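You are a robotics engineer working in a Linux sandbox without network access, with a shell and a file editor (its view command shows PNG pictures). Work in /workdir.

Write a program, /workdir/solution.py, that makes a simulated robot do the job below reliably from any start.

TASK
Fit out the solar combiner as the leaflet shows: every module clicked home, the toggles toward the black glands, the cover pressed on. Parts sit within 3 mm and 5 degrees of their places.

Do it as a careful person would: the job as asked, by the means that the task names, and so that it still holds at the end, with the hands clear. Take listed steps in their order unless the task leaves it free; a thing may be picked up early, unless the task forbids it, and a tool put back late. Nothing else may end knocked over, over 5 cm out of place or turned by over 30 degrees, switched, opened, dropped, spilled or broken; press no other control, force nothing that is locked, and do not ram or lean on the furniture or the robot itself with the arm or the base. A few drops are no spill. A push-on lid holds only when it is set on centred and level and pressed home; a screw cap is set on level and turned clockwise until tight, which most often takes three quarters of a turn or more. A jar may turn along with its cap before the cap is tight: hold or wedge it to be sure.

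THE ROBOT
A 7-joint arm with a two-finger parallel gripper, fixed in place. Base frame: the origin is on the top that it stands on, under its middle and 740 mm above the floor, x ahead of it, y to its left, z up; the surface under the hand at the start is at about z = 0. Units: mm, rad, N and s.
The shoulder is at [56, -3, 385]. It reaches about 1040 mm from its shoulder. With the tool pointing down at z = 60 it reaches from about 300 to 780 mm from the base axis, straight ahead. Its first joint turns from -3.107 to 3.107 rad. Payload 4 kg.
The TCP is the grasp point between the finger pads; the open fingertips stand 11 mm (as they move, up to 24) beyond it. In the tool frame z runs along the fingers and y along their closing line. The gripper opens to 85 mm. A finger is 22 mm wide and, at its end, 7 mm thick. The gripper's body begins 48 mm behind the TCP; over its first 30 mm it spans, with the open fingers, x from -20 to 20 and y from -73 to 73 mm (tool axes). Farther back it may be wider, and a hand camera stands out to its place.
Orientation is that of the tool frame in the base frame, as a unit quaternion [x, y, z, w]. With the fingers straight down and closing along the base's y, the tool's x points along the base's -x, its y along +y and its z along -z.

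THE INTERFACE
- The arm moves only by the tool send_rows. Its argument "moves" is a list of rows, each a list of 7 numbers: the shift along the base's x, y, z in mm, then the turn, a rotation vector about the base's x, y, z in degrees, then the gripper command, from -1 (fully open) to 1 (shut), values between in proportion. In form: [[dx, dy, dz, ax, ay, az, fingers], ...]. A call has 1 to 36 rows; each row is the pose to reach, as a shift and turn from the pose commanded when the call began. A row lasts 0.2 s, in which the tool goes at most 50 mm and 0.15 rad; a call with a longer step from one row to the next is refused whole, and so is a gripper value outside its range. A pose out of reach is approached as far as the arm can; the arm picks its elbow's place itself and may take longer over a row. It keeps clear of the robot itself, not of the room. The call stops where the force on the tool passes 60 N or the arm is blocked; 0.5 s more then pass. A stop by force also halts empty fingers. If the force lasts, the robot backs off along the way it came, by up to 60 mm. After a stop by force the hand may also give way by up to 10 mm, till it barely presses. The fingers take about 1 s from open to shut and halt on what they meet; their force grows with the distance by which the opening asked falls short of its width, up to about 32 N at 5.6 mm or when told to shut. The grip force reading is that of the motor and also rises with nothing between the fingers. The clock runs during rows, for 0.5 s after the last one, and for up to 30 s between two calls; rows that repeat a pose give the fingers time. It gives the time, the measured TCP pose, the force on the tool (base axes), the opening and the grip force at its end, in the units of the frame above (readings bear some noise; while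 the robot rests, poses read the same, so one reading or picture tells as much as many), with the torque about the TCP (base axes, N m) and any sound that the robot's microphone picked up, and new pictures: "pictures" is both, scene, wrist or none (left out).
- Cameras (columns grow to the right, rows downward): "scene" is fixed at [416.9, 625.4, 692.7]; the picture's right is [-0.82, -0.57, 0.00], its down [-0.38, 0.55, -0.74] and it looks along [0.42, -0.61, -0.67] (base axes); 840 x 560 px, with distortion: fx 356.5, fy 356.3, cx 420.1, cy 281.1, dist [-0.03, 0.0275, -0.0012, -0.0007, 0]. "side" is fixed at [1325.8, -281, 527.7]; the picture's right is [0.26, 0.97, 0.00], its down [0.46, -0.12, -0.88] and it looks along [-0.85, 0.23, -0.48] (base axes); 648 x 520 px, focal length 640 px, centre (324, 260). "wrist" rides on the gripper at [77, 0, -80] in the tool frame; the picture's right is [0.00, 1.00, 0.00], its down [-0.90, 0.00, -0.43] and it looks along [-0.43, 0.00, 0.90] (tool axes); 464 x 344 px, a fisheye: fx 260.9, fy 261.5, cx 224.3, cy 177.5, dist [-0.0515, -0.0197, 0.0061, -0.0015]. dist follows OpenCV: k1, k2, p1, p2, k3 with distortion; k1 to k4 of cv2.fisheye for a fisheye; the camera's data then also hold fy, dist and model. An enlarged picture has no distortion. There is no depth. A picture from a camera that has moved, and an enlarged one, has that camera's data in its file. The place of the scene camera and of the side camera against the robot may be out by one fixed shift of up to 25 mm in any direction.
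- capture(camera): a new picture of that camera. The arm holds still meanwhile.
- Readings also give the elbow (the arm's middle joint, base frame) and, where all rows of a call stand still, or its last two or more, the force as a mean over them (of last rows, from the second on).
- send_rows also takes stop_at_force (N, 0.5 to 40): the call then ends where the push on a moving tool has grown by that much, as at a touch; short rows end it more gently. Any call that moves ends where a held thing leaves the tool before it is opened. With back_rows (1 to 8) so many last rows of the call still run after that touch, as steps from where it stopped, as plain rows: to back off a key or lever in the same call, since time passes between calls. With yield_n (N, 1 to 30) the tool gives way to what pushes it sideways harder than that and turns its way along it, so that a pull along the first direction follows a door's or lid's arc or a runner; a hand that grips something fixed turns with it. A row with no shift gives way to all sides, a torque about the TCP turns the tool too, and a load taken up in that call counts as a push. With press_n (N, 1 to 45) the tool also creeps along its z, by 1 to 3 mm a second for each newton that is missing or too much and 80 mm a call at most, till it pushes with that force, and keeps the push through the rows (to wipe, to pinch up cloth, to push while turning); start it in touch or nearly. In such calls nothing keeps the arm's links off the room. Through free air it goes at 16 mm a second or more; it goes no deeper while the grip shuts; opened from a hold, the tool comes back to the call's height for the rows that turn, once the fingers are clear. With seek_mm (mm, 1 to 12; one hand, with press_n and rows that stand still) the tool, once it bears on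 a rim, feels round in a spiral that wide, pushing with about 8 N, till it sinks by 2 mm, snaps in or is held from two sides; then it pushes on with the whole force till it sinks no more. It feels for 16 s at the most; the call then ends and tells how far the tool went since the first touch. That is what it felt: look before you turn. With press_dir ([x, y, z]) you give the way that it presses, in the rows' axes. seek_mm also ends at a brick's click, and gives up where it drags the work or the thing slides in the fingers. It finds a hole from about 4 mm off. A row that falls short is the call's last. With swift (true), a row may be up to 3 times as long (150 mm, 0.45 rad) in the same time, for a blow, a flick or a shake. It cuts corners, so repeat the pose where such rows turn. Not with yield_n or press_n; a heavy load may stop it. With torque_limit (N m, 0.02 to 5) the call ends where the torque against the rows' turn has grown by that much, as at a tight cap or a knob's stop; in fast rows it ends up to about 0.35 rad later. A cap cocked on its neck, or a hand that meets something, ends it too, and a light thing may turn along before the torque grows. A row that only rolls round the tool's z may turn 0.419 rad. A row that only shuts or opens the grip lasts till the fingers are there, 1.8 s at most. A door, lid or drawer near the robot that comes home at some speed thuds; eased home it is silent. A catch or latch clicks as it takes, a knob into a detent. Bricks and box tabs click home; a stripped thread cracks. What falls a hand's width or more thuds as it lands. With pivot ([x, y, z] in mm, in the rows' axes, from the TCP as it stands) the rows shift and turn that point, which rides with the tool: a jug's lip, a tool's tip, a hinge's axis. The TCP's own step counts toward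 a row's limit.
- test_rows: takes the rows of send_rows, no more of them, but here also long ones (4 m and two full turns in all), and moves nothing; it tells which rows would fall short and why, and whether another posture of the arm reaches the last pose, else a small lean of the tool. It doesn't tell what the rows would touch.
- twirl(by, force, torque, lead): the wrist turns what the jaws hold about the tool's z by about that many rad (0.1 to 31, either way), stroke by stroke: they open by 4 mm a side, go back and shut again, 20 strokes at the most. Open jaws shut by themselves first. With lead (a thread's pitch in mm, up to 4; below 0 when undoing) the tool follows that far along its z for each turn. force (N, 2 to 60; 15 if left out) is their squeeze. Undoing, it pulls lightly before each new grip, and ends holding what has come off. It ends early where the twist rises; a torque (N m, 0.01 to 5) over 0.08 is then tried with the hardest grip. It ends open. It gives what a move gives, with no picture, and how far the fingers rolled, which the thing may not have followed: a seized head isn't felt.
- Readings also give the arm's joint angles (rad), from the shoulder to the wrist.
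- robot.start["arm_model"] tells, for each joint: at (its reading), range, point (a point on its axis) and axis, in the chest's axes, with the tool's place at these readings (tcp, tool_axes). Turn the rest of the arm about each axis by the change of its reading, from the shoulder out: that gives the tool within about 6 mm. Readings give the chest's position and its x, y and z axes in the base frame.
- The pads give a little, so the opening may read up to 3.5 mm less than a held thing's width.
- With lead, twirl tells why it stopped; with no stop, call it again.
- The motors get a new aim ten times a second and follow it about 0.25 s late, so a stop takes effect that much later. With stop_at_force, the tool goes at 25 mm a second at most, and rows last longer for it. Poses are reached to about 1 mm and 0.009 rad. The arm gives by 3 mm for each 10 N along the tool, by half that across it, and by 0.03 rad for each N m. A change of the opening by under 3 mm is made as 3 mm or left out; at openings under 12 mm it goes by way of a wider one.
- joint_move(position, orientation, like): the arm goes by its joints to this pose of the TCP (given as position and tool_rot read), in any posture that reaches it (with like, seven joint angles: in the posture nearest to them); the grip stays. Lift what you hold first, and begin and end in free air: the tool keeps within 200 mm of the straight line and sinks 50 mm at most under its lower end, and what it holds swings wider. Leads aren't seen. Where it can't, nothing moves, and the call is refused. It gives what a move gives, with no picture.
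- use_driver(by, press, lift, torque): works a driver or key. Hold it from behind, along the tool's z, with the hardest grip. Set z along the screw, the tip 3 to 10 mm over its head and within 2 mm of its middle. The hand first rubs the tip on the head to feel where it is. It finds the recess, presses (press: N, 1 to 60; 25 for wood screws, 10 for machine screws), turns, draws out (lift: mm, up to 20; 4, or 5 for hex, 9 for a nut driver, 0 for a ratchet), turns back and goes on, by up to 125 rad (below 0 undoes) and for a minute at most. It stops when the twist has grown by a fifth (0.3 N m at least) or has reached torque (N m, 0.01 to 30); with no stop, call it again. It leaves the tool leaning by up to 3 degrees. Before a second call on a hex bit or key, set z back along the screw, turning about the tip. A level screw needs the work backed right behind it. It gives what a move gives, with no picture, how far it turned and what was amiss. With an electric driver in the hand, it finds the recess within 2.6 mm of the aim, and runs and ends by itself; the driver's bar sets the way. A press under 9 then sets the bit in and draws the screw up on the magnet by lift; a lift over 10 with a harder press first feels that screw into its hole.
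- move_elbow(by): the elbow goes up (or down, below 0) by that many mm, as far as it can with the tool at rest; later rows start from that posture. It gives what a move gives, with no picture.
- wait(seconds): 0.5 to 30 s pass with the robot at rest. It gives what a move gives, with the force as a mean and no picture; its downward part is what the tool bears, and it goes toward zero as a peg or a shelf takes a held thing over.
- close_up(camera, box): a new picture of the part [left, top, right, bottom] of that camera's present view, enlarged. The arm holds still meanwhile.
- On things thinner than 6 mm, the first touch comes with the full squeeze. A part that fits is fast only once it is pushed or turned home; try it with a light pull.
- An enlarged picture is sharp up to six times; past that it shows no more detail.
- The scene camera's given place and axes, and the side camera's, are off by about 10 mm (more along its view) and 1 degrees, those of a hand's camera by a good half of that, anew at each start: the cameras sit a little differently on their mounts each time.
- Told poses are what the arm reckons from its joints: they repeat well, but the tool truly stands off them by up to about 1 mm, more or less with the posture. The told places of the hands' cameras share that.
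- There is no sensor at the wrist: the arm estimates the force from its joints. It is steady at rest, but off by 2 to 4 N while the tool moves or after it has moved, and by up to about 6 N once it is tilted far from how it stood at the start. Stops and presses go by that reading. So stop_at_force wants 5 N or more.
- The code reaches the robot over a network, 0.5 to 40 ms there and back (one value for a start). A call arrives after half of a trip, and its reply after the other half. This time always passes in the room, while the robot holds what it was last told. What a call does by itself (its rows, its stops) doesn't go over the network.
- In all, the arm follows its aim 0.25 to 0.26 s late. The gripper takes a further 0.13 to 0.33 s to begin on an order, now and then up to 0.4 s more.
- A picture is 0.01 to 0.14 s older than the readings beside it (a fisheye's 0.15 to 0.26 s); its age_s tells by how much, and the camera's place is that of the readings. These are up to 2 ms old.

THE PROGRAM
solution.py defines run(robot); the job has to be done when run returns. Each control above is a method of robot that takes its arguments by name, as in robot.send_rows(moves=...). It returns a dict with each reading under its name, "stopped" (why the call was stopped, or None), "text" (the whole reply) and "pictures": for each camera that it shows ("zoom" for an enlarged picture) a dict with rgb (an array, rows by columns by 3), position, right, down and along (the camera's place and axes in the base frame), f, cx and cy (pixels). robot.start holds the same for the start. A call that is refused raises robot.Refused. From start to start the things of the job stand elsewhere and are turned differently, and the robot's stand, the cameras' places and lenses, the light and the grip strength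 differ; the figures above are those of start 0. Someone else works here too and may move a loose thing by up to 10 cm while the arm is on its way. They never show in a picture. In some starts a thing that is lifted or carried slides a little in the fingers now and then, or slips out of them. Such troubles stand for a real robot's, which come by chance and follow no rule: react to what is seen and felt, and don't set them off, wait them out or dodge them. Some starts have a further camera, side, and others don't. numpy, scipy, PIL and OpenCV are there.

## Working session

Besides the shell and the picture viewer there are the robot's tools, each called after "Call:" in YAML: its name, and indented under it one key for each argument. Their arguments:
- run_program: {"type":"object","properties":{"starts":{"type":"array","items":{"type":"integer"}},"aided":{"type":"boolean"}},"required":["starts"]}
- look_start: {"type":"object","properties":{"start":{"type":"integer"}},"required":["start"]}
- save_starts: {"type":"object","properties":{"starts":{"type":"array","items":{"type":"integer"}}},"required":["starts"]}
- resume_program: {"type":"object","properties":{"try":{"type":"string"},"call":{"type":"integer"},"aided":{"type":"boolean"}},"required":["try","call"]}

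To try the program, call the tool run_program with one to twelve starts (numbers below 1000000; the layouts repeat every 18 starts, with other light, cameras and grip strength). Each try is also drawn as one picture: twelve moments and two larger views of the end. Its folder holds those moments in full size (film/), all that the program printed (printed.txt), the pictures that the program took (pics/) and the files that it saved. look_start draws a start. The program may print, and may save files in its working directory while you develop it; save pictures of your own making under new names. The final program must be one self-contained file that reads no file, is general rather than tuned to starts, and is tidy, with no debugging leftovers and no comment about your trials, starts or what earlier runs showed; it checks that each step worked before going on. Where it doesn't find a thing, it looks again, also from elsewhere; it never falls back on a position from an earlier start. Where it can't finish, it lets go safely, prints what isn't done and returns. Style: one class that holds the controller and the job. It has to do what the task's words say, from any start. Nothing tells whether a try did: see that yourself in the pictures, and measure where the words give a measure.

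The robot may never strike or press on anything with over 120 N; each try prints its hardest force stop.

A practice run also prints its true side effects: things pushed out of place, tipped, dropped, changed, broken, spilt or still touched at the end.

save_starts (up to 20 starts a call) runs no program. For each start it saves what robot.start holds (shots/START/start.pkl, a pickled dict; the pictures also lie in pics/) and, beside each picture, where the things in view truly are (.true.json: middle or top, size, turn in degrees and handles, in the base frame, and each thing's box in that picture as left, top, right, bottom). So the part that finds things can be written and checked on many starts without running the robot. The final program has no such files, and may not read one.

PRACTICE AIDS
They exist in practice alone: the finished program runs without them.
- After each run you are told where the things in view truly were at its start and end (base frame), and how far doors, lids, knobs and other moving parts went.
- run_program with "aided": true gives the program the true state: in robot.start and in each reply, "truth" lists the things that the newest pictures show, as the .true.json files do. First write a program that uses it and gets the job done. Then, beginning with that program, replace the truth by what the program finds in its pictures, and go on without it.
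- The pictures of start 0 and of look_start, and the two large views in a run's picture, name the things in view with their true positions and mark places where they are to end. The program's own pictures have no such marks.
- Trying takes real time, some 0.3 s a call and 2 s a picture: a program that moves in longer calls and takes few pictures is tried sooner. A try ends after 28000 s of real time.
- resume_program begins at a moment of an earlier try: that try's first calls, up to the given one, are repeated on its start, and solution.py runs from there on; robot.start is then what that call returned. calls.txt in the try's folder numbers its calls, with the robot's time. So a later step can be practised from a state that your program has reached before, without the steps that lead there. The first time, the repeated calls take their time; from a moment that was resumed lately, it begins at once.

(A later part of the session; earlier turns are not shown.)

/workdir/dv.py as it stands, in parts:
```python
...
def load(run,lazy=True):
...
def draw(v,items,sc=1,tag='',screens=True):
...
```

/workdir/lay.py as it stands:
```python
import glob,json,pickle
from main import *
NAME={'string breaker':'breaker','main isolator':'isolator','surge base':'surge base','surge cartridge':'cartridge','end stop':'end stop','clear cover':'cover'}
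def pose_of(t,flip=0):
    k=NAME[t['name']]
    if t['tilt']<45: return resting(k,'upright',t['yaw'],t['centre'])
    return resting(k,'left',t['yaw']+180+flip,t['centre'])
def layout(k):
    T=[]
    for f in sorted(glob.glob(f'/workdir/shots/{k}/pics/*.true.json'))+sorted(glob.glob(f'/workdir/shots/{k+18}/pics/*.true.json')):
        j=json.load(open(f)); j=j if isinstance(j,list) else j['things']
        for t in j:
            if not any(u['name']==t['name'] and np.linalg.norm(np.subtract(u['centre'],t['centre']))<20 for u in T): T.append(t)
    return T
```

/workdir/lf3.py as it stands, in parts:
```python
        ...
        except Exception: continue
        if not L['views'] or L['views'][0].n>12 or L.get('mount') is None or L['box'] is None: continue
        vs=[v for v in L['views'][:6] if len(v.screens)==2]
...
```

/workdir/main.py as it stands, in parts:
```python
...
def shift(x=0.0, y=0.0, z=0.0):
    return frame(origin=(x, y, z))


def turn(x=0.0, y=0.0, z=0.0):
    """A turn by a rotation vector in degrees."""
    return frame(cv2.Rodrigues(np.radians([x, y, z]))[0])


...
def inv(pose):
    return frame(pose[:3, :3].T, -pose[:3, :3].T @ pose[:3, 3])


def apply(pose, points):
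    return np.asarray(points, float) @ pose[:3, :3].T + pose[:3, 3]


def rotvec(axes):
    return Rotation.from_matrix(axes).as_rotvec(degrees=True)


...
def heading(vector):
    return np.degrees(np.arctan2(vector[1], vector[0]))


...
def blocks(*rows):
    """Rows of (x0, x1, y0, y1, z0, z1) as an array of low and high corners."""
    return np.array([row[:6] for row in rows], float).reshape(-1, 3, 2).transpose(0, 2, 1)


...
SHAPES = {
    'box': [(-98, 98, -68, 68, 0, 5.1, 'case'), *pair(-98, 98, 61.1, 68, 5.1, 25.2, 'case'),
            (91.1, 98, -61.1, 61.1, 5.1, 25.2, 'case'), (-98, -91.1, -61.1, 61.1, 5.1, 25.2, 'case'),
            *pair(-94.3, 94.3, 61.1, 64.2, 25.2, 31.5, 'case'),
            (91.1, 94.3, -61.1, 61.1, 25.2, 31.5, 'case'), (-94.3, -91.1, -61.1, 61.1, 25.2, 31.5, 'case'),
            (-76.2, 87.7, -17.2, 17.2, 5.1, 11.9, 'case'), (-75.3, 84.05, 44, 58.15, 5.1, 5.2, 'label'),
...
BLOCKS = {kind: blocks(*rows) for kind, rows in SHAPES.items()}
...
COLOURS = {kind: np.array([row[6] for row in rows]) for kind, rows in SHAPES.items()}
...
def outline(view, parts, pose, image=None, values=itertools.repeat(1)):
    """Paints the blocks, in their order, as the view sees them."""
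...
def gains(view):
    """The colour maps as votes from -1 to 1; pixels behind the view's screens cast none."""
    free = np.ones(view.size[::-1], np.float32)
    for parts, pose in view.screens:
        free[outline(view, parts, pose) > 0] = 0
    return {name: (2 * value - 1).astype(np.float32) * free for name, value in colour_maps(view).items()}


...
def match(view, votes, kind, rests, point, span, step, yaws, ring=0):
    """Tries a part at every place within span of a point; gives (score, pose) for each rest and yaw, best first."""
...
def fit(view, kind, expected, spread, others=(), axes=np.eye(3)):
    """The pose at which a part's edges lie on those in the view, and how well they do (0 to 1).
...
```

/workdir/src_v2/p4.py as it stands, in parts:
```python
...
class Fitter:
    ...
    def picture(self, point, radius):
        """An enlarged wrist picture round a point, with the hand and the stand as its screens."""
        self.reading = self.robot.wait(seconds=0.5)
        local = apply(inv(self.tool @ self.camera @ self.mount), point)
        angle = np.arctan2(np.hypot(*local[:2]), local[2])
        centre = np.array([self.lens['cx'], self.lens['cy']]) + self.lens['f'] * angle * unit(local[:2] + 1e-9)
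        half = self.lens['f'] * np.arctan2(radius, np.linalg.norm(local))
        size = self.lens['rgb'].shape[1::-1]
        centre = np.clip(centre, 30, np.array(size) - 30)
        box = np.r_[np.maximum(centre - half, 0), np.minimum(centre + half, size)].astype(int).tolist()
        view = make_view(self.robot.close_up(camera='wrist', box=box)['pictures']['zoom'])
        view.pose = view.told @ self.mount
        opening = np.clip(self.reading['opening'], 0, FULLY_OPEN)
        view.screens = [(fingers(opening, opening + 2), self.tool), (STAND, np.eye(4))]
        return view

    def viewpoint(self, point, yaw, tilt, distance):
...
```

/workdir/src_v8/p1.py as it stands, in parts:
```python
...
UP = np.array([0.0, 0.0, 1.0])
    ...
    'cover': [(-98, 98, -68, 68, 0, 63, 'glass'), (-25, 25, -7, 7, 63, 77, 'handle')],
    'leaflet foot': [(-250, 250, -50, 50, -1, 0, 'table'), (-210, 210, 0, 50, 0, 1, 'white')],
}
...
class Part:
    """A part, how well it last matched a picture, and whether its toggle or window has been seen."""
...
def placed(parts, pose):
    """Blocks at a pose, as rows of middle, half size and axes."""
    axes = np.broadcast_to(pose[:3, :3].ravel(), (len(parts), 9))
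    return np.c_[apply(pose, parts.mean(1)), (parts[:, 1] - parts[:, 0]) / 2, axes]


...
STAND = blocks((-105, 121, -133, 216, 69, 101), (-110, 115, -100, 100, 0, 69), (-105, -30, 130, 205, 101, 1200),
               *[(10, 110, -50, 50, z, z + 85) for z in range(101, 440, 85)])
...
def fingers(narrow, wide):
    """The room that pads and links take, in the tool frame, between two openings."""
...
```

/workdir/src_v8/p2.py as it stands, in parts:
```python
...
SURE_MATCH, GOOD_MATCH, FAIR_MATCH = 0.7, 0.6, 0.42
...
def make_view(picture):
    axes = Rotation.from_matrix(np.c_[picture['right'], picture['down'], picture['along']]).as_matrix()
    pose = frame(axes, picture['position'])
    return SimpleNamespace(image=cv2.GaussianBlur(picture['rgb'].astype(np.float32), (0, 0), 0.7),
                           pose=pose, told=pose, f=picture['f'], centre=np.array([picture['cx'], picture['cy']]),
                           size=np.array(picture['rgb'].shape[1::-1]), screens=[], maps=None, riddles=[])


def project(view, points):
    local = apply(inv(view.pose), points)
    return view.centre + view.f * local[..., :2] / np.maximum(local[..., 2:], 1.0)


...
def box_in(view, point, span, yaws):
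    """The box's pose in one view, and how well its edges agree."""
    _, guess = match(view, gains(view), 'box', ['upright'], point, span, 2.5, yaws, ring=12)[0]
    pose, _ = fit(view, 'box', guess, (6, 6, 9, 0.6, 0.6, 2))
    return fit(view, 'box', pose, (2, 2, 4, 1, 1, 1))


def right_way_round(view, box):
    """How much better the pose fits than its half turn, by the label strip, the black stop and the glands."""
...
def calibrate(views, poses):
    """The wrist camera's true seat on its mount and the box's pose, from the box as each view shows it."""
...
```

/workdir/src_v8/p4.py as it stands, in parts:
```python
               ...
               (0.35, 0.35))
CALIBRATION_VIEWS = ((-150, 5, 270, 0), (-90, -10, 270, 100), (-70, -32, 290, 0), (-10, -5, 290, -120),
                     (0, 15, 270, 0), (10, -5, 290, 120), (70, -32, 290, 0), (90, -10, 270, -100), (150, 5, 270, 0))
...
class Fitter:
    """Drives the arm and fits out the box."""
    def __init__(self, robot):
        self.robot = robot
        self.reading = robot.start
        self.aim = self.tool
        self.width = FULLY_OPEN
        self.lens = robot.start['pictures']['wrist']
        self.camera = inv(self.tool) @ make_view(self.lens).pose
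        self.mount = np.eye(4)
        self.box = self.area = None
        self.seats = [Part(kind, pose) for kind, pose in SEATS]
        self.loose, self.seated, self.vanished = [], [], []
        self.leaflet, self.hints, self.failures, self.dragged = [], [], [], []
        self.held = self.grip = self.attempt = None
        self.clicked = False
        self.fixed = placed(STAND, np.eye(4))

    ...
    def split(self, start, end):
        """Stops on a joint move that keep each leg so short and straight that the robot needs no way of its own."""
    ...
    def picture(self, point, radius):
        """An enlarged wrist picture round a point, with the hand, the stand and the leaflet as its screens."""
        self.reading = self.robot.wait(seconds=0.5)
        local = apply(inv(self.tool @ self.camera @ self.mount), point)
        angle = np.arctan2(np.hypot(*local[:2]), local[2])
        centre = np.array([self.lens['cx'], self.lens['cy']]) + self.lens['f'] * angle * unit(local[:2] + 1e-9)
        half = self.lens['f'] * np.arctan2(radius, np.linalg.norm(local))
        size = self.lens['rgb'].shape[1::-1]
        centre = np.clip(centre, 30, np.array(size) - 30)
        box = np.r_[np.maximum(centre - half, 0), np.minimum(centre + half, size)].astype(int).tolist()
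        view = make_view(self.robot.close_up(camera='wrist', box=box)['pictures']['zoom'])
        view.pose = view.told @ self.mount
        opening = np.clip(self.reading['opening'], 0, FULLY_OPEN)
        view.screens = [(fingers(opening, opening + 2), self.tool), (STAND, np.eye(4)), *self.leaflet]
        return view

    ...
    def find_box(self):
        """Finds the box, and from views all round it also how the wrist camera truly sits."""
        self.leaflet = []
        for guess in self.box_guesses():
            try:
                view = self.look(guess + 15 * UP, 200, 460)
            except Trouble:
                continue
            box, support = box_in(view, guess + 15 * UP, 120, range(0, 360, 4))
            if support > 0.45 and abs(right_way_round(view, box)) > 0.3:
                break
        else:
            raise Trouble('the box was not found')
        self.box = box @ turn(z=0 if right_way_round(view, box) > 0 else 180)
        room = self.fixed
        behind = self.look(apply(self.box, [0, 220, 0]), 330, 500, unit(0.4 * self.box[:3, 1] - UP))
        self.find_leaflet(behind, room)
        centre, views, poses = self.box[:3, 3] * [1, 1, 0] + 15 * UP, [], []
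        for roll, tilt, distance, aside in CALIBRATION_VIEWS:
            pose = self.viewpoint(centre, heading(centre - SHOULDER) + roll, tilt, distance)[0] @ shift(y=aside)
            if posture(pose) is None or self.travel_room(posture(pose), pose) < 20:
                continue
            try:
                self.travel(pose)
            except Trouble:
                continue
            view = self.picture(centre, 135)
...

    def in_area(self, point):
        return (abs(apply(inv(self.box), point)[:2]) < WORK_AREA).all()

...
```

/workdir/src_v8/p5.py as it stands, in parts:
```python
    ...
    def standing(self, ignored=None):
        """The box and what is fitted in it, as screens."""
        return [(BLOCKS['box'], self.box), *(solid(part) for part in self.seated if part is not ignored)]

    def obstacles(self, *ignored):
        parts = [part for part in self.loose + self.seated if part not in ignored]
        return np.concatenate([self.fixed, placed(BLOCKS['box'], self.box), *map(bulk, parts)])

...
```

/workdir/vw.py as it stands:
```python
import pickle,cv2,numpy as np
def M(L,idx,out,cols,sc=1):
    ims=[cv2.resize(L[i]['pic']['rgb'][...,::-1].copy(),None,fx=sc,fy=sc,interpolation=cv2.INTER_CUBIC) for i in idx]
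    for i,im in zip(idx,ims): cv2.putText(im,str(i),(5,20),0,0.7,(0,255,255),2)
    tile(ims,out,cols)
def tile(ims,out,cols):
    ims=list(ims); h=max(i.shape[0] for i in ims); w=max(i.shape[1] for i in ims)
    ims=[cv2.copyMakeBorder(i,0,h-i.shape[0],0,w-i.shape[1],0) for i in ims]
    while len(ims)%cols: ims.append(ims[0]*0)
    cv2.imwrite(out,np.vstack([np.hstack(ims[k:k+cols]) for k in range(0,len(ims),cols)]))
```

```bash
cd /workdir; sed -i "s/L\['views'\]\[0\].n>12/getattr(L['views'][0],'n',99)>12/" lf3.py; timeout 570 python3 lf3.py | cut -c1-170
```

```text
065_start412 | [ 4. -4.] 0.0 -> 0.47 [-3.8 -6.3 -4.1] [ 0.  -0.2  0.3] 0.0s | [6. 2.] 0.0 -> 0.96 [-0.3 -0.3  0.3] [-0.1  0.  -0. ] 0.0s 
064_start417 | [3. 1.] -0.9 -> 0.54 [-0.5  0.9  0.5] [-0.  -0.2  0.3] 0.0s | [-0. -2.] -0.9 -> 0.88 [ 0.5 -0.7  0.2] [-0.1  0.1 -0.1] 0.0s 
061_start403 | [3. 3.] 0.8 -> 0.56 [3.  3.9 2.3] [-0.  -0.1  0.2] 0.0s | [ 5. -1.] 0.8 -> 0.97 [ 0.1 -0.9 -0.2] [-0.1 -0.1  0.2] 0.0s 
059_start306 | [-7.  3.] 0.0 -> 0.87 [-4.4  0.6  0.5] [ 0.  -0.1  0.2] 0.0s | [4. 1.] 0.0 -> 0.97 [-1.  -0.3 -0.1] [ 0.   0.2 -0.3] 0.0s 
059_start305 | [-0. -6.] -0.9 -> 0.85 [ -3.7 -11.3  -6.4] [-0.   0.1 -0.2] 0.0s | [-0. -2.] -0.9 -> 0.98 [-1.2 -0.7 -0.1] [-0.   0.2 -0.3] 0.0s 
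059_start207 | [-1.  6.] -0.1 -> 0.57 [-4.2  5.1  2.9] [ 0.   0.1 -0.1] 0.0s | [-15.   0.] -0.1 -> 0.93 [-1.2 -1.3 -0.5] [-0.   0.1  0. ] 0.0s 
059_start204 | [-2. -1.] 0.0 -> 0.89 [-1.9 -0.3 -0.4] [-0.   0.1 -0.1] 0.0s | [-2.  3.] 0.0 -> 0.94 [-1.4  0.6  0.5] [ 0.   0.1 -0.1] 0.0s 
058_start209 | [-11.  -9.] -4.3 -> 0.93 [ 6.4 -7.3 -4.1] [-0.   0.2 -0.4] 0.0s | [-11.  -0.] -0.8 -> 0.95 [-2.  -0.6  0.3] [-0.1  0.3 -0.4] 0.0s 
056_start218 | [ 3. -2.] 0.8 -> 0.93 [-0.3 -0.7 -0.5] [-0.   0.1 -0. ] 0.0s | [ 3. -2.] 0.8 -> 0.95 [-0.7 -1.2 -0.1] [-0.1 -0.   0.1] 0.0s 
056_start216 | [ 0. -2.] 0.0 -> 0.79 [-0.5 -2.1 -1.3] [-0.   0.3 -0.6] 0.0s | [-4.  0.] 0.0 -> 0.94 [-0.6 -0.1  0. ] [ 0.   0.2 -0.3] 0.0s 
056_start215 | [-20.   2.] -0.9 -> 0.91 [-0.1  0.9  0.5] [ 0.   0.4 -0.6] 0.0s | [-15.   2.] -0.9 -> 0.95 [-0.8 -0.2  0. ] [ 0.   0.2 -0.4] 0.0s 
056_start214 | [6. 2.] -0.0 -> 0.87 [3.5 1.6 0.8] [-0.  0.  0.] 0.0s | [6. 2.] -0.0 -> 0.93 [-0.8  1.2  0.8] [ 0.  -0.  -0.1] 0.0s 
056_start213 | [-16.   3.] -1.7 -> 0.49 [2.8 0.9 0.7] [-0.  -0.4  0.7] 0.0s | [ 1. -0.] 0.0 -> 0.93 [ 0.9 -0.6  0.2] [-0.  -0.1  0.2] 0.0s 
055_start211 | [-16.  -3.] -2.6 -> 0.90 [3.6 0.1 0. ] [ 0.   0.3 -0.4] 0.0s | [-16.  -3.] -2.6 -> 0.96 [ 0.9 -0.3 -0. ] [ 0.   0.1 -0.1] 0.0s 
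054_start210 | [6. 1.] 0.0 -> 0.96 [-2.2  1.5  1.3] [-0.   0.1 -0.1] 0.0s | [-4. -0.] 0.0 -> 0.98 [ 0.1 -0.7 -0. ] [-0.   0.  -0.1] 0.0s 
052_start206 | [-10.  -2.] 0.9 -> 0.79 [-0.2 -1.8 -1. ] [ 0.  -0.1  0.2] 0.0s | [-7.  1.] 0.9 -> 0.97 [-1.  -0.1  0.1] [ 0.  -0.1  0.2] 0.0s 
050_start124 | [11. 10.] 0.0 -> 0.74 [10.9  8.2  4.6] [ 0.   0.1 -0.2] 0.0s | [13. -0.] 0.0 -> 0.90 [-0.2 -0.8  0.3] [-0.1 -0.  -0. ] 0.0s 
050_start123 | [1. 1.] 1.7 -> 0.55 [10.7 -0.4 -0.2] [-0.  -0.2  0.4] 0.0s | [1. 1.] -0.0 -> 0.95 [ 0.8 -0.1  0.3] [-0.1 -0.1  0.1] 0.0s 
050_start122 | [ 2. -4.] 0.8 -> 0.98 [ 0.4 -4.8 -2.8] [-0.   0.  -0.1] 0.0s | [2. 1.] 0.8 -> 0.97 [ 0.3 -0.9 -0.1] [-0.   0.  -0.1] 0.0s 
050_start121 | [5. 3.] -0.9 -> 0.81 [13.3  9.   5.2] [ 0. -0.  0.] 0.0s | [-5. -0.] -0.9 -> 0.95 [ 0.4 -0.5  0.3] [-0.   0.  -0.1] 0.0s 
050_start120 | [-9.  3.] -0.1 -> 0.53 [-6.1  2.3  1.3] [ 0.   0.3 -0.4] 0.0s | [2. 0.] -0.1 -> 0.97 [ 0.2 -0.   0.3] [-0.   0.1 -0.2] 0.0s 
050_start119 | [-25.  -8.] -6.1 -> 0.60 [-8.  -9.  -5.1] [-0.   2.2 -3.8] 0.0s | [-20.  -8.] -4.3 -> 0.96 [-3.6 -7.7 -4.3] [ 0.   1.2 -2. ] 0.0s 
049_start110 | [5. 8.] 0.9 -> 0.62 [11.5  2.5  1.2] [ 0.  -0.8  1.4] 0.0s | [-1.  1.] 0.9 -> 0.97 [-0.6 -0.5  0.1] [-0.  -0.1  0.1] 0.0s 
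048_start117 | [ 3. -2.] -0.0 -> 0.64 [ 1.9 -4.4 -3.2] [ 0.1  0.2 -0.4] 0.0s | [ 3. -2.] -0.0 -> 0.93 [ 0.  -1.7 -0.3] [-0.1 -0.1  0.3] 0.0s 
048_start116 | [-11.   3.] 0.9 -> 0.80 [-8.3  3.1  2. ] [ 0.  -0.   0.1] 0.0s | [-4. -3.] 0.9 -> 0.96 [-0.8 -1.5 -0.7] [ 0.  -0.1  0.2] 0.0s 
048_start115 | [-4.  5.] 0.8 -> 0.84 [-2.5  7.   4.3] [-0.  -0.   0.1] 0.0s | [ 6. -0.] 0.8 -> 0.88 [-0.1  0.6  0.7] [-0.  -0.1  0.1] 0.0s 
048_start114 | [4. 2.] -0.0 -> 0.87 [5. 7. 4.] [ 0.   0.3 -0.4] 0.0s | [-1.  2.] -0.0 -> 0.97 [-0.1 -0.1  0.1] [ 0.   0.1 -0.1] 0.0s 
048_start113 | [-0.  4.] -0.9 -> 0.69 [8.4 5.3 3.2] [ 0.  -0.1  0.2] 0.0s | [-8. -2.] 0.9 -> 0.96 [ 1.1 -1.3 -0.2] [-0.  -0.3  0.5] 0.0s 
046_start111 | [-11.   2.] -2.6 -> 0.97 [-4.   0.7  0.4] [ 0.  -0.   0.1] 0.0s | [-11.   2.] -2.6 -> 0.96 [-0.8  0.   0.1] [ 0. -0. -0.] 0.0s 
046_start107 | [-5.  6.] -0.8 -> 0.44 [-1.5  2.6  1.2] [ 0.1 -0.5  0.9] 0.0s | [ 0. -2.] -0.8 -> 0.98 [-0.5 -1.1 -0.3] [-0.   0.2 -0.2] 0.0s 
046_start105 | [-8.  4.] -0.2 -> 0.65 [-9.3  1.4  0.4] [ 0.   0.6 -1.1] 0.0s | [3. 1.] -0.2 -> 0.97 [-0.2  1.3  0.7] [ 0.   0.1 -0.1] 0.0s 
044_start108 | [14. -1.] 0.1 -> 0.70 [ 6.8 -1.1 -0.5] [ 0. -0. -0.] 0.0s | [-4. -0.] 0.1 -> 0.98 [-0.3 -0.6 -0.3] [ 0.   0.1 -0.2] 0.0s 
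044_start106 | [7. 7.] -0.0 -> 0.96 [-1.6  5.1  3.1] [ 0.   0.1 -0.2] 0.0s | [6. 1.] -0.0 -> 1.00 [-0.2 -0.9 -0.5] [-0.  0. -0.] 0.0s 
039_start104 | [-18. -14.] -2.6 -> 0.98 [  6.4 -12.9  -7.4] [ 0.   0.4 -0.7] 0.0s | [-33.  -1.] -2.6 -> 0.80 [-28.3  -1.7  -1. ] [-0.   0.2 -0.4] 0.0s 
039_start103 | [-37. -10.] -7.8 -> 0.43 [-36.3  -8.3  -4.8] [ 0.   3.9 -6.8] 0.0s | [-30. -10.] -7.8 -> 0.38 [-29.5  -7.6  -4.4] [ 0.   4.2 -7.3] 0.0s 
039_start102 | [-51.  15.] -0.1 -> 0.81 [-50.1  13.    7.5] [-0. -0.  0.] 0.0s | [-28.  -0.] -1.8 -> 0.83 [-28.8  -0.7  -0.4] [-0.   0.3 -0.5] 0.0s 
039_start101 | [-16. -14.] -7.8 -> 0.38 [-25.2 -12.5  -7.2] [-0.   3.7 -6.5] 0.0s | [-11.  -5.] -7.8 -> 0.37 [-18.5  -2.8  -1.6] [-0.   3.9 -6.7] 0.0s 
035_start59 | [4. 6.] -1.0 -> 1.00 [5.  4.9 2.8] [-0.   0.1 -0.2] 0.0s | [-4.  0.] 0.8 -> 0.99 [-5.1  0.6  0.4] [ 0.  -0.1  0.2] 0.0s 
035_start57 | [ 86. -86.] -33.7 -> 0.00 [ 86.4 -86.  -49.7] [  0.   19.5 -33.7] 0.0s | [ 86. -86.] -33.7 -> 0.00 [ 86.4 -86.  -49.7] [  0.   19.5 -33.7] 0.0s 
035_start56 | [-8. -2.] -0.7 -> 1.00 [ 2.  -5.1 -3. ] [-0.  -0.2  0.3] 0.0s | [-4.  1.] -0.7 -> 1.00 [ 0.6 -1.8 -1.1] [-0.  -0.2  0.4] 0.0s 
033_start53 | [-15.   0.] -0.9 -> 1.00 [ 3.6 -0.7 -0.4] [ 0.   0.2 -0.4] 0.0s | [-20.   0.] -0.9 -> 1.00 [-0.7 -1.2 -0.7] [-0.   0.2 -0.4] 0.0s 
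033_start49 | [-41.  -0.] -4.4 -> 0.51 [-40.   -2.5  -1.5] [-0.   2.1 -3.7] 0.0s | [-23.  -3.] -4.4 -> 0.46 [-22.4  -5.9  -3.4] [-0.   2.2 -3.8] 0.0s 
033_start38 | [-11.  -4.] -0.8 -> 1.00 [-4.3 -4.3 -2.5] [ 0.  -0.2  0.3] 0.0s | [-12.   2.] -0.8 -> 1.00 [-0.6 -0.4 -0.2] [-0.  -0.1  0.1] 0.0s 
032_start68 | [-7. -9.] -2.6 -> 0.74 [ -3.  -10.2  -5.9] [-0.   0.3 -0.5] 0.0s | [-27.  -0.] -2.6 -> 0.75 [-22.9  -0.5  -0.3] [ 0.   0.2 -0.4] 0.0s 
032_start61 | [-226.   17.] -7.8 -> 0.36 [-211.7   14.     8.1] [-0.   4.3 -7.4] 0.0s | [-228.   21.] -7.8 -> 0.37 [-216.    17.2    9.9] [-0.   4.6 -7.9] 0.0s 
032_start54 | [-26. -13.] -1.7 -> 0.88 [-26.6 -15.   -8.7] [-0.   0.4 -0.7] 0.0s | [-32.   2.] -1.7 -> 0.89 [-27.9  -0.8  -0.5] [-0.   0.2 -0.4] 0.0s 
030_start51 | [26.  2.] 1.7 -> 0.98 [5.8 6.6 3.9] [ 0.  -0.1  0.1] 0.0s | [29.  5.] 1.7 -> 0.76 [26.1  0.  -0. ] [-0.  -0.1  0.1] 0.0s 
030_start50 | [-28.  -0.] -2.6 -> 0.80 [-17.    1.7   1. ] [ 0.   0.3 -0.5] 0.0s | [-28.  -4.] -2.6 -> 0.80 [-22.5  -1.8  -1. ] [ 0.   0.4 -0.7] 0.0s 
030_start43 | [-229.   20.] -7.8 -> 0.39 [-220.7   18.7   10.8] [ 0.   4.6 -7.9] 0.0s | [-226.   16.] -7.8 -> 0.39 [-212.6   15.4    8.9] [ 0.   4.3 -7.5] 0.0s 
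030_start42 | [ 109. -158.] -20.7 -> 0.21 [  95.2 -155.9  -90. ] [ -0.   11.5 -19.9] 0.0s | [ 119. -158.] -20.7 -> 0.23 [ 119.2 -160.4  -92.6] [ -0.   11.5 -19.9] 0.0s 
030_start41 | [  1. -13.] 0.9 -> 1.00 [  6.7 -14.4  -8.3] [-0.  -0.4  0.7] 0.0s | [7. 2.] 0.9 -> 0.99 [0.3 0.2 0.1] [-0.  -0.3  0.5] 0.0s 
030_start39 | [ 85. -85.] -35.4 -> 0.00 [ 85.2 -84.7 -48.9] [ -0.   20.5 -35.4] 0.0s | [ 82. -88.] -35.4 -> 0.00 [ 81.7 -87.7 -50.6] [ -0.   20.5 -35.4] 0.0s 
027_start47 | [-10. -13.] -9.6 -> 0.39 [-22.8 -13.2  -7.6] [-0.   5.4 -9.3] 0.0s | [-19.  -4.] -9.6 -> 0.37 [-26.1  -5.9  -3.4] [-0.   5.5 -9.6] 0.0s 
027_start36 | [-29.   7.] -1.8 -> 0.91 [-27.4   4.6   2.6] [-0.   0.6 -1.1] 0.0s | [-25.   4.] -1.8 -> 0.91 [-22.3   2.3   1.3] [-0.   0.3 -0.6] 0.0s 
026_start2 | [-14.  -7.] -0.8 -> 1.00 [-6.4 -9.8 -5.7] [-0.  -0.2  0.3] 0.0s | [-12.   2.] -0.8 -> 1.00 [-0.8  0.   0. ] [-0.  -0.1  0.1] 0.0s 
026_start15 | [32.  7.] 1.8 -> 0.78 [29.8  3.7  2.1] [-0.  -0.3  0.5] 0.0s | [18.  1.] -1.7 -> 0.99 [-1.2 -1.3 -0.8] [-0.  -0.   0.1] 0.0s 
020_start0 | [ 127. -348.] -126.5 -> 0.00 [ 127.3 -348.  -200.9] [   0.    73.1 -126.5] 0.0s | [ 120. -349.] -126.5 -> 0.00 [ 120.3 -348.8 -201.4] [   0.    73.1 -126.5] 
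018_start8 | [-31.  15.] -2.6 -> 0.90 [-9.7 16.6  9.6] [ 0.   0.3 -0.6] 0.0s | [-21.  -7.] -4.3 -> 0.73 [-2.6 -9.1 -5.2] [ 0.   1.7 -2.9] 0.0s 
014_start13 | [-27. -13.] -7.8 -> 0.35 [-25.9 -11.4  -6.6] [ 0.   4.2 -7.2] 0.0s | [-34. -13.] -7.8 -> 0.30 [-35.8 -14.4  -8.3] [-0.   4.7 -8.2] 0.0s 
```

```bash
cd /workdir; cat > lf4.py <<'E'
from dv import *
import main,re,sys
from lay import layout
main.SHAPES['leaflet']=[(-210,210,0,3,0,300,'label')]; BLOCKS['leaflet']=blocks(*main.SHAPES['leaflet']); COLOURS['leaflet']=np.array(['label'])
ims=[]
for run,k,v,mount,box,old in pickle.load(open('lf3.pkl','rb')):
    t=[t for t in layout(k%18) if 'leaflet' in t['name']]
    if not t or run<'044': continue
    t=t[0]; T=shift(*t['centre'][:2])@turn(z=t['yaw'])@shift(0,-96.5,5)@turn(x=-30)
    v.image=cv2.GaussianBlur(v.rgb.astype(np.float32),(0,0),.7); v.maps=None
    s=f'{run} '
    for cal in (1,):
        v.pose=v.told@(mount if cal else np.eye(4))
        t0=time.time()
        votes = {name: value * (outline(v, BLOCKS['box'], box) == 0) for name, value in gains(v).items()}
        _, foot = match(v, votes, 'leaflet foot', ['upright'], apply(box, [0, 260, 0]), 200, 5, heading(box[:3, 0]) + np.arange(-40, 41, 2))[0]
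        g=foot@shift(z=4)@turn(x=-30); t1=time.time()
        p,m=fit(v,'leaflet',g,(25,9,0.3,0.1,0.1,4),[(BLOCKS['box'],box)],foot[:3,:3])
        d=inv(T)@p; e=inv(T)@g
        s+=f'| {e[:2,3].round(0)} {rotvec(e[:3,:3])[2]:.1f} -> {m:.2f} {d[:3,3].round(1)} {rotvec(d[:3,:3]).round(1)} {time.time()-t1:.1f}s '
        if k in (119,209,211,111): ims.append(cv2.resize(draw(v,[('leaflet',p),('leaflet',T,(0,255,0))],1.5,k,False),(600,600)))
    print(s)
cv2.imwrite('v/a.png',np.vstack([np.hstack(ims[:2]),np.hstack(ims[2:])]))
E
timeout 570 python3 lf4.py | cut -c1-170
```

```text
065_start412 | [6. 2.] 0.0 -> 0.96 [-0.3 -0.3  0.3] [-0.1  0.  -0. ] 0.0s 
064_start417 | [-0. -2.] -0.9 -> 0.88 [ 0.5 -0.7  0.2] [-0.1  0.1 -0.1] 0.0s 
061_start403 | [ 5. -1.] 0.8 -> 0.97 [ 0.1 -0.9 -0.2] [-0.1 -0.1  0.2] 0.0s 
059_start306 | [4. 1.] 0.0 -> 0.97 [-1.  -0.3 -0.1] [ 0.   0.2 -0.3] 0.0s 
059_start305 | [-0. -2.] -0.9 -> 0.98 [-1.2 -0.7 -0.1] [-0.   0.2 -0.3] 0.0s 
059_start207 | [-15.   0.] -0.1 -> 0.92 [-1.2 -1.3 -0.5] [-0.   0.1  0. ] 0.0s 
059_start204 | [-2.  3.] 0.0 -> 0.94 [-1.4  0.6  0.5] [ 0.   0.1 -0.1] 0.0s 
058_start209 | [-11.  -0.] -0.8 -> 0.95 [-2.  -0.6  0.3] [-0.1  0.3 -0.4] 0.0s 
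056_start218 | [ 3. -2.] 0.8 -> 0.94 [-0.8 -1.2 -0.1] [-0.1 -0.   0.1] 0.0s 
056_start216 | [-4.  0.] 0.0 -> 0.94 [-0.6 -0.1  0. ] [ 0.   0.2 -0.3] 0.0s 
056_start215 | [-15.   2.] -0.9 -> 0.95 [-0.8 -0.2  0. ] [ 0.1  0.2 -0.4] 0.0s 
056_start214 | [6. 2.] -0.0 -> 0.93 [-0.8  1.2  0.8] [ 0.  -0.  -0.1] 0.0s 
056_start213 | [ 1. -0.] 0.0 -> 0.93 [ 0.9 -0.6  0.2] [-0.  -0.1  0.2] 0.0s 
055_start211 | [-16.  -3.] -2.6 -> 0.96 [ 1.1 -0.3 -0. ] [ 0.   0.1 -0.1] 0.0s 
054_start210 | [-4. -0.] 0.0 -> 0.98 [ 0.1 -0.7 -0. ] [-0.   0.  -0.1] 0.0s 
052_start206 | [-7.  1.] 0.9 -> 0.97 [-1.  -0.1  0.1] [ 0.  -0.1  0.1] 0.0s 
050_start124 | [13. -0.] 0.0 -> 0.89 [-0.2 -0.8  0.3] [-0.1 -0.  -0. ] 0.0s 
050_start123 | [1. 1.] -0.0 -> 0.95 [ 0.8 -0.1  0.3] [-0.1 -0.1  0.1] 0.0s 
050_start122 | [2. 1.] 0.8 -> 0.97 [ 0.3 -0.9 -0.1] [-0.   0.  -0.1] 0.0s 
050_start121 | [-5. -0.] -0.9 -> 0.95 [ 0.4 -0.5  0.3] [-0.  0. -0.] 0.0s 
050_start120 | [2. 0.] -0.1 -> 0.97 [ 0.2 -0.   0.3] [-0.   0.1 -0.2] 0.0s 
050_start119 | [-20.  -8.] -4.3 -> 0.96 [-3.4 -7.7 -4.3] [ 0.   1.1 -2. ] 0.0s 
049_start110 | [-1.  1.] 0.9 -> 0.97 [-0.6 -0.5  0.1] [-0.  -0.1  0.1] 0.0s 
048_start117 | [ 3. -2.] -0.0 -> 0.93 [ 0.  -1.7 -0.3] [-0.1 -0.1  0.3] 0.0s 
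048_start116 | [-4. -3.] 0.9 -> 0.96 [-0.9 -1.5 -0.7] [ 0.  -0.1  0.2] 0.0s 
048_start115 | [ 6. -0.] 0.8 -> 0.88 [-0.1  0.6  0.7] [-0.  -0.1  0. ] 0.0s 
048_start114 | [-1.  2.] -0.0 -> 0.97 [-0.1 -0.1  0.1] [ 0.   0.1 -0.1] 0.0s 
048_start113 | [-8. -2.] 0.9 -> 0.96 [ 1.1 -1.2 -0.2] [-0.  -0.3  0.5] 0.0s 
046_start111 | [-11.   2.] -2.6 -> 0.96 [-0.7  0.   0.1] [ 0. -0. -0.] 0.0s 
046_start107 | [ 0. -2.] -0.8 -> 0.98 [-0.5 -1.1 -0.3] [-0.   0.2 -0.2] 0.0s 
046_start105 | [3. 1.] -0.2 -> 0.97 [-0.2  1.3  0.7] [ 0.   0.1 -0.1] 0.0s 
044_start108 | [-4. -0.] 0.1 -> 0.98 [-0.3 -0.6 -0.3] [ 0.   0.1 -0.2] 0.0s 
044_start106 | [6. 1.] -0.0 -> 1.00 [-0.2 -0.9 -0.5] [-0.  0. -0.] 0.0s 
```

View /workdir/v/a.png

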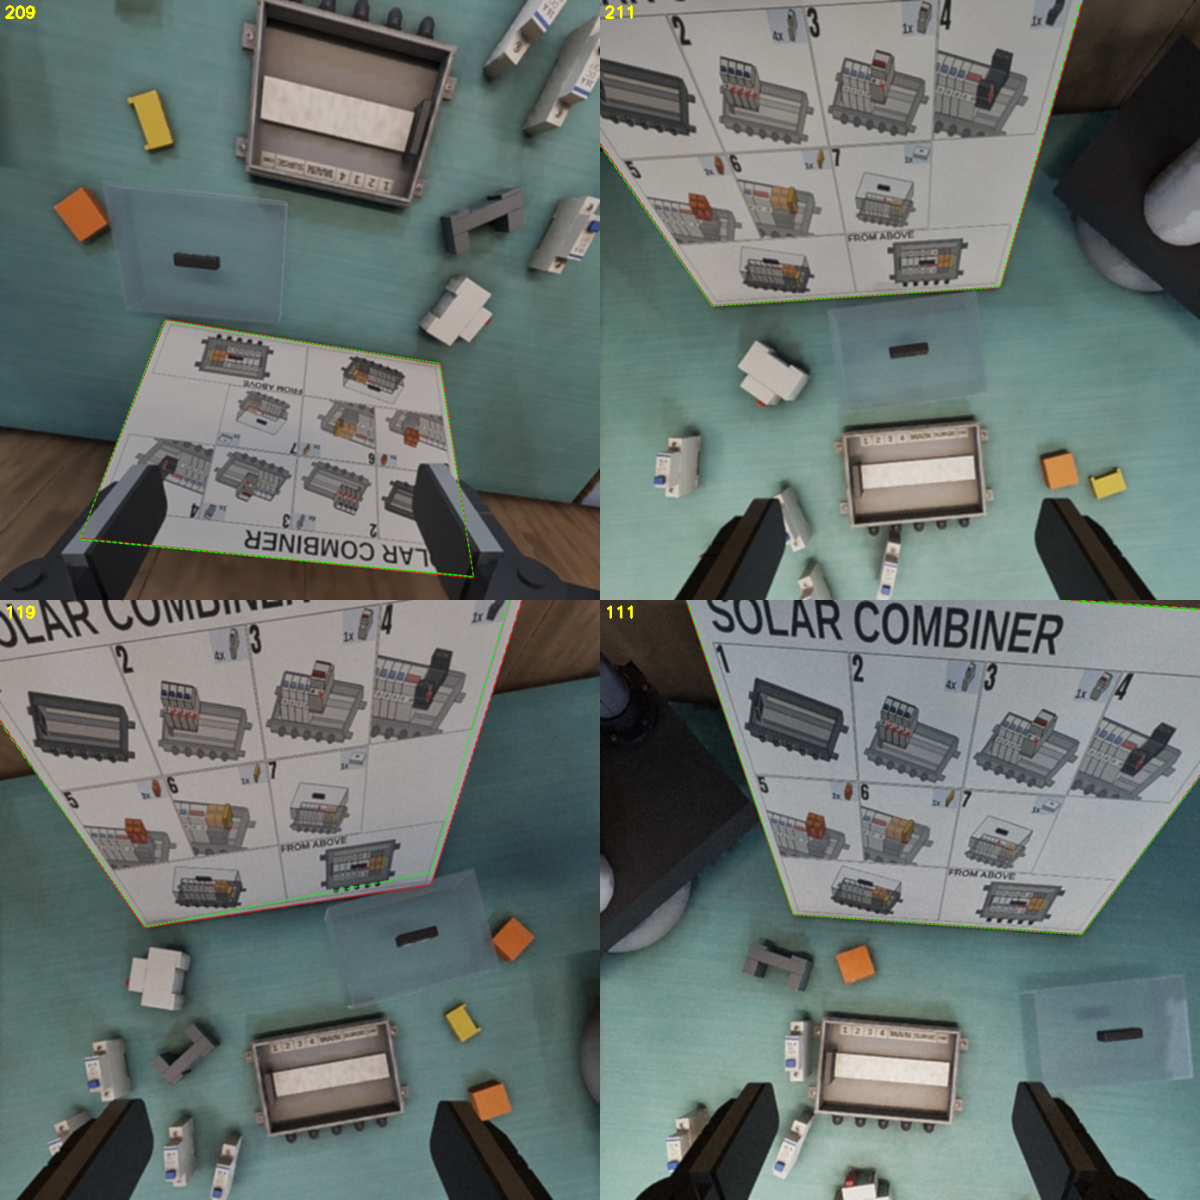

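```bash
cd /workdir; cat > lf5.py <<'E'
from dv import *
for f in sorted(glob.glob('runs/*/log.pkl')):
    run=f.split('/')[1]
    if run<'039': continue
    try: L=load(run)
    except Exception: continue
    P=[(v.n,tuple(t['centre'][:2])+(t['yaw'],)) for v in L['views'] for t in (getattr(v,'truth',None) or []) if t['name']=='leaflet']
    u=list(dict.fromkeys(p for _,p in P))
    if len(u)>1 or '119' in run or '209' in run: print(run,[(next(n for n,p in P if p==x),x) for x in u][:5])
E
timeout 570 python3 lf5.py | cut -c1-250
```

```text
050_start119 [(5, (492.0, -402.0, 179.0))]
054_start209 [(5, (492.0, -411.0, -179.0))]
055_start211 [(8, (300.0, -321.0, 134.0)), (558, (299.0, -322.0, 133.0))]
058_start209 [(5, (492.0, -411.0, -179.0))]
```

```bash
cd /workdir; grep -n -E '^\[(4[6-9][0-9]|5[0-6][0-9]) ' runs/055_start211/out.txt | cut -c1-170 | head -50; python3 - <<'E'
from dv import *
L=load('055_start211')
print([(v.n,t['centre'],t['yaw']) for v in L['views'] for t in v.truth or [] if t['name']=='leaflet' and 400<v.n<640])
E
```

```text
83:[460 869s] PICK cartr:le(610,-220)0.96 w 45 tilt 45
85:[472 890s] PICK cartr:le(413,253)0.80 w 45 tilt 25
86:[480 905s]   note - + end s:le(78,359)0.94
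88:[483 908s] PICK cartr:le(413,253)0.97 w 45 tilt 45
90:[495 929s] PICK cartr:le(412,253)0.78 w 45 tilt 25
92:[504 942s] PICK cartr:le(413,253)0.96 w 45 tilt 45
94:[516 963s] PICK end s:le(78,359)0.93 w 45 tilt 0
95:[522 974s]   note - end s:le(76,360)0.76 +
97:[525 978s] PICK cartr:le(610,-221)0.94 w 45 tilt 25
99:[534 990s] PICK break:up(161,411)0.97* w 45 tilt 0
100:[549 1016s]   hold [ 0.4 -0.7  0.3  0.  -0.2  0. ] 0.66 open 44.9
101:[554 1029s]    heard  thud
102:[558 1034s]   note - + break:le(546,-372)1.04* cover:up(392,-139)0.87
104:[558 1034s] PICK break:up(715,-287)0.86* w 45 tilt 0
[(407, [300.0, -321.0, 133.0], 134.0), (415, [300.0, -321.0, 133.0], 134.0), (422, [300.0, -321.0, 133.0], 134.0), (425, [300.0, -321.0, 133.0], 134.0), (432, [300.0, -321.0, 133.0], 134.0), (438, [300.0, -321.0, 133.0], 134.0), (445, [300.0, -321.0, 133.0], 134.0), (448, [300.0, -321.0, 133.0], 134.0), (457, [300.0, -321.0, 133.0], 134.0), (466, [300.0, -321.0, 133.0], 134.0), (469, [300.0, -321.0, 133.0], 134.0), (531, [300.0, -321.0, 133.0], 134.0), (558, [299.0, -322.0, 133.0], 133.0), (562, [299.0, -322.0, 133.0], 133.0), (565, [299.0, -322.0, 133.0], 133.0), (572, [299.0, -322.0, 133.0], 133.0), (580, [299.0, -322.0, 133.0], 133.0), (587, [299.0, -322.0, 133.0], 133.0), (590, [299.0, -322.0, 133.0], 133.0), (597, [299.0, -322.0, 133.0], 133.0), (604, [299.0, -322.0, 133.0], 133.0), (628, [299.0, -322.0, 133.0], 133.0), (631, [299.0, -322.0, 133.0], 133.0), (638, [299.0, -322.0, 133.0], 133.0)]
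```

```bash
cd /workdir; python3 - <<'E'
import re
def sub(f,a,b):
    s=open(f).read(); assert s.count(a)==1,(f,a,s.count(a)); open(f,'w').write(s.replace(a,b))
sub('src/p1.py',"""    'leaflet foot': [""","""    'leaflet': [(-210, 210, 0, 3, 0, 300, 'label')],
    'leaflet foot': [""")
sub('src/p4.py',"""        self.leaflet, self.hints, self.failures, self.dragged = [], [], [], []
""","""        self.hints, self.failures, self.dragged = [], [], []
""")
sub('src/p4.py',"""        self.box = self.area = None
""","""        self.box = self.leaflet = self.area = None
""")
sub('src/p4.py',"""        view.screens = [(fingers(opening, opening + 2), self.tool), (STAND, np.eye(4)), *self.leaflet]
""","""        view.screens = [(fingers(opening, opening + 2), self.tool), (STAND, np.eye(4))]
        view.screens += [(tiles, self.leaflet.pose) for tiles in LEAFLET_TILES if self.leaflet]
""")
sub('src/p4.py',"""        self.leaflet = []
        for guess""","""        self.leaflet = None
        for guess""")
sub('src/p4.py',"""        room = self.fixed
        behind""","""        behind""")
sub('src/p4.py',"""        self.find_leaflet(behind, room)
        centre,""","""        self.find_leaflet(behind, 8)
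        centre,""")
s=open('src/p4.py').read()
a=s.index("        self.find_leaflet(behind, room)\n\n    def find_leaflet"); b=s.index("    def in_area")
s=s[:a]+'''        self.find_leaflet(behind, 0)

    def find_leaflet(self, view, doubt):
        """Finds the leaflet that leans behind the box; it is taken to stand nearer by the doubt."""
        votes = {name: value * (outline(view, BLOCKS['box'], self.box) == 0) for name, value in gains(view).items()}
        _, foot = match(view, votes, 'leaflet foot', ['upright'], apply(self.box, [0, 260, 0]), 200, 5,
                        heading(self.box[:3, 0]) + np.arange(-40, 41, 2))[0]
        guess = foot @ shift(z=4) @ turn(x=-30)
        pose, support = fit(view, 'leaflet', guess, (25, 9, 0.3, 0.1, 0.1, 4), self.standing(), foot[:3, :3])
        self.place_leaflet(pose @ shift(y=-doubt) if support > SURE_MATCH else guess @ shift(y=-8 - doubt))

    def place_leaflet(self, pose):
        """Counts the leaflet, its prop and the wall behind it among the room's obstacles."""
        self.leaflet = Part('leaflet', pose)
        wall = apply(inv(self.box) @ pose @ turn(x=30), [(-210, 195, 0), (210, 195, 0)])[:, 1].max()
        self.fixed = np.r_[placed(STAND, np.eye(4)), placed(blocks((-220, 220, -2, 150, -20, 320)), pose),
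                           placed(blocks((-2000, 2000, wall, wall + 500, 0, 2000)), self.box)]

'''+s[b:]
s=s.replace('''CALIBRATION_VIEWS = (''','''LEAFLET_TILES = [blocks(*[(x, x + 55, 0, 60, z, z + 54) for x in range(-220, 220, 55) for z in rows])
                 for rows in (range(100, 300, 54), (-8, 46))]
CALIBRATION_VIEWS = (''',1)
open('src/p4.py','w').write(s)
E
./build.sh; cat runs/067_start513/pics/006_zoom.json; ls runs/067_start513/pics | grep png | head -20 | tr '\n' ' '; cat mock.py | head -40
```

```text
{"position": [488.1, 217.8, 474.7], "right": [-0.6431, 0.7657, 0.0018], "down": [0.7378, 0.619, 0.2694], "along": [0.2052, 0.1747, -0.963], "f": 411.3, "cx": 232.5, "cy": 392.9, "age_s": 0.216}000_scene.png 000_side.png 000_wrist.png 002_zoom.png 006_zoom.png 009_zoom.png 013_zoom.png 016_zoom.png 020_zoom.png 025_zoom.png 028_zoom.png 032_zoom.png 037_zoom.png 040_zoom.png 044_zoom.png 049_zoom.png 053_zoom.png 057_zoom.png 061_zoom.png 064_zoom.png """Planner test without pictures or physics: python3 mock.py seed [layouts]"""
from lay import *
import sys,time,io,contextlib,traceback
B=pickle.load(open('/workdir/boxes.pkl','rb'))
class Mock(Fitter):
    vanished=[]
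    def __init__(s,k,rng,drop):
        T=layout(k); s.box=shift(*B[k][:2,3])@turn(z=45*round(heading(B[k][:3,0])/45)); s.rng=rng; s.drop=drop; s.log=[]
        s.loose=[Part(NAME[t['name']],pose_of(t,180*rng.integers(2)),1,True,True) for t in T if t['name'] in NAME]
        s.seated,s.hints,s.failures,s.leaflet,s.dragged=[],[],[],[],[]; s.seats=[Part(k,s.box@p) for k,p in SEATS]; s.held=s.attempt=None; s.width=85
        s.fixed=placed(STAND,np.eye(4))
        for lf in [t for t in T if t['name']=='leaflet']:
            foot=shift(*lf['centre'][:2],0)@turn(z=lf['yaw'])
            if foot[:3,1]@s.box[:3,1]<0: foot=foot@turn(z=180)
            foot=foot@shift(y=-96); wall=apply(inv(s.box)@foot,[(-210,195,0),(210,195,0)])[:,1].max()
            s.fixed=np.r_[s.fixed,placed(blocks((-220,220,-8,150,-20,330)),foot@turn(x=-33)),placed(blocks((-2000,2000,wall,wall+500,0,2000)),s.box)]
        fp=[apply(p.pose,corners(BLOCKS[p.kind])) for p in s.loose+[Part('box',s.box)]]
        P=apply(inv(s.box),np.concatenate(fp).reshape(-1,3))[:,:2]; s.area=np.array([P.min(0),P.max(0)])
        s.reading={'opening':85,'grasp_force':0,'ft_force':[0,0,0],'stopped':None}
        s.at(shift(*s.box[:2,3],330)@turn(z=180)@DOWN); s.n=len(s.loose); s.legs=0; s.robot=SimpleNamespace(Refused=KeyboardInterrupt)
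    def at(s,p,q=None):
        q=posture(p) if q is None else q
        if q is None: s.log.append('?reach'); q=s.joints
        s.aim=p; s.reading.update({'position':p[:3,3],'tool_rot':Rotation.from_matrix(p[:3,:3]).as_quat(),'joint angles':q})
    def move(s,g,*a,**k): s.at(g); s.clicked=True; return True
    def leg(s,q): s.at(links(q)[2],q); s.legs+=1
    def set_fingers(s,w): s.width=min(w,85); s.reading['opening']=w+SQUEEZE
    def picture(s,*a): pass
    def note(s,v): pass
    def search(s,**k): s.hints=[]
    def inspect(s,p): pass
    def holding(s): return True
    def check_hold(s,**k): pass
    def check_seats(s,*a): pass
    def press(s,**k): pass
    def pick(s,p,g):
        s.log.append(p.kind[0].upper() if p.kind!='cover' else 'V'); super().pick(p,g)
        if s.rng.random()<s.drop and p.kind!='cover':
            for _ in range(200):
                c=p.centre+s.rng.normal(0,30,3); P=resting(p.kind,s.rng.choice(RESTS_TO_TRY[p.kind]),s.rng.uniform(0,360),c)
```

```bash
cd /workdir; cat > r513.py <<'E'
from dv import *
import json,re,os
R='runs/067_start513/pics/'
S=pickle.load(open('shots/0/start.pkl','rb'))
def pic(n):
    j=json.load(open(R+f'{n:03d}_zoom.json')); j['rgb']=cv2.imread(R+f'{n:03d}_zoom.png')[...,::-1].copy(); return j
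j0=json.load(open(R+'000_wrist.json'))
F=Fitter(SimpleNamespace(start=S))
def view(n,opening=85):
    p=pic(n); v=make_view(p); v.rgb=p['rgb']; v.n=n; v.pose=v.told@F.mount; tool=v.told@inv(F.camera)
    v.screens=[(STAND,np.eye(4))]*2+[(t,F.leaflet.pose) for t in LEAFLET_TILES if F.leaflet]
    return v
if __name__=='__main__':
    v=view(6); box,sup=box_in(v,np.array([480,245,15.]),120,range(0,360,4)); F.box=box@turn(z=0 if right_way_round(v,box)>0 else 180); print(sup,F.box[:3,3],heading(F.box[:3,0]))
    b=view(9); F.find_leaflet(b,8); views=[];poses=[]; centre=F.box[:3,3]*[1,1,0]+15*UP
    for n in (13,16,20,25,28,32,37,40,44):
        v=view(n); seen,sup=box_in(v,centre,35,heading(F.box[:3,0])+np.arange(-3,3.1,1)); print(n,round(sup,2),end='; ')
        if sup>.45: views.append(v); poses.append(seen)
    F.mount,F.box=calibrate(views,poses); b.pose=b.told@F.mount; F.find_leaflet(b,0)
    print(F.box[:3,3],heading(F.box[:3,0]),F.leaflet.pose[:3,3],heading(F.leaflet.pose[:3,0]))
    pickle.dump((F.mount,F.box,F.leaflet.pose),open('r513.pkl','wb'))
    ns=sorted(int(re.findall(r'(\d+)_zoom',f)[0]) for f in glob.glob(R+'*_zoom.png'))
    ok=[]
    for n in ns:
        if n>755:
            v=view(n); px=project(v,np.array([531,8,22.])); 
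            if (px>30).all() and (px<v.size-30).all(): ok.append((n,round(np.linalg.norm(v.pose[:3,3]-[531,8,22])/v.f,2),(v.pose[:3,3]-[531,8,22]).round().tolist()))
    print(ok)
E
python3 r513.py
```

```text
0.7952421974222129 [481.07 244.99   7.41] 179.22331650409143
13 0.87; 16 0.89; 20 0.85; 25 0.73; 28 0.83; 32 0.88; 37 0.81; 40 0.89; 44 0.84; [479.52 244.71  -0.  ] 179.98900726606763 [517.76  12.77   5.12] 172.3036568862214
[(802, np.float64(1.19), [53.0, 120.0, 389.0]), (828, np.float64(1.25), [-175.0, 346.0, 275.0]), (1006, np.float64(1.12), [104.0, 162.0, 335.0]), (1009, np.float64(1.35), [252.0, 101.0, 376.0]), (1129, np.float64(1.17), [-215.0, 277.0, 275.0]), (1140, np.float64(1.1), [-273.0, 89.0, 309.0]), (1206, np.float64(1.25), [-102.0, 249.0, 336.0]), (1215, np.float64(1.53), [-322.0, 248.0, 336.0]), (1218, np.float64(1.88), [-469.0, 292.0, 336.0]), (1313, np.float64(0.89), [-27.0, 109.0, 320.0]), (1316, np.float64(1.02), [-56.0, 269.0, 275.0]), (1319, np.float64(1.0), [-156.0, 215.0, 275.0]), (1322, np.float64(0.93), [-197.0, 111.0, 275.0]), (1329, np.float64(0.83), [-161.0, 3.0, 275.0]), (1332, np.float64(0.75), [-65.0, -56.0, 275.0]), (1335, np.float64(0.76), [91.0, -3.0, 275.0]), (1338, np.float64(0.85), [132.0, 102.0, 275.0]), (1341, np.float64(0.94), [96.0, 209.0, 275.0]), (1367, np.float64(1.13), [-74.0, -67.0, 376.0]), (1370, np.float64(1.19), [147.0, -67.0, 376.0]), (1489, np.float64(1.12), [-92.0, 317.0, 275.0]), (1492, np.float64(1.19), [-248.0, 264.0, 275.0]), (1495, np.float64(1.12), [-289.0, 159.0, 275.0]), (1526, np.float64(1.2), [54.0, 117.0, 390.0]), (1535, np.float64(1.28), [-166.0, 118.0, 390.0]), (1552, np.float64(1.24), [-175.0, 345.0, 275.0]), (1586, np.float64(1.35), [-373.0, 224.0, 275.0]), (1749, np.float64(1.12), [105.0, 162.0,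 335.0]), (1752, np.float64(1.34), [251.0, 101.0, 375.0]), (1773, np.float64(1.18), [-236.0, 266.0, 279.0]), (1776, np.float64(1.26), [-329.0, 211.0, 279.0]), (1801, np.float64(1.18), [-152.0, 325.0, 276.0]), (1804, np.float64(1.21), [-252.0, 271.0, 276.0]), (1807, np.float64(1.14), [-293.0, 166.0, 276.0]), (1831, np.float64(1.26), [43.0, 391.0, 276.0]), (1867, np.float64(1.24), [-102.0, 237.0, 340.0]), (1876, np.float64(1.53), [-322.0, 238.0, 340.0]), (1926, np.float64(1.88), [-468.0, 291.0, 336.0]), (1933, np.float64(0.88), [-21.0, 100.0, 321.0]), (1936, np.float64(1.0), [8.0, 266.0, 276.0]), (1939, np.float64(0.99), [-148.0, 213.0, 275.0]), (1942, np.float64(0.92), [-189.0, 109.0, 276.0]), (1948, np.float64(0.82), [-153.0, 1.0, 276.0]), (1951, np.float64(0.75), [-56.0, -57.0, 276.0]), (1954, np.float64(0.77), [99.0, -4.0, 276.0]), (1957, np.float64(0.85), [140.0, 100.0, 276.0]), (1960, np.float64(0.94), [104.0, 207.0, 276.0]), (2022, np.float64(1.13), [-74.0, -67.0, 376.0]), (2025, np.float64(1.19), [146.0, -67.0, 376.0])]
```

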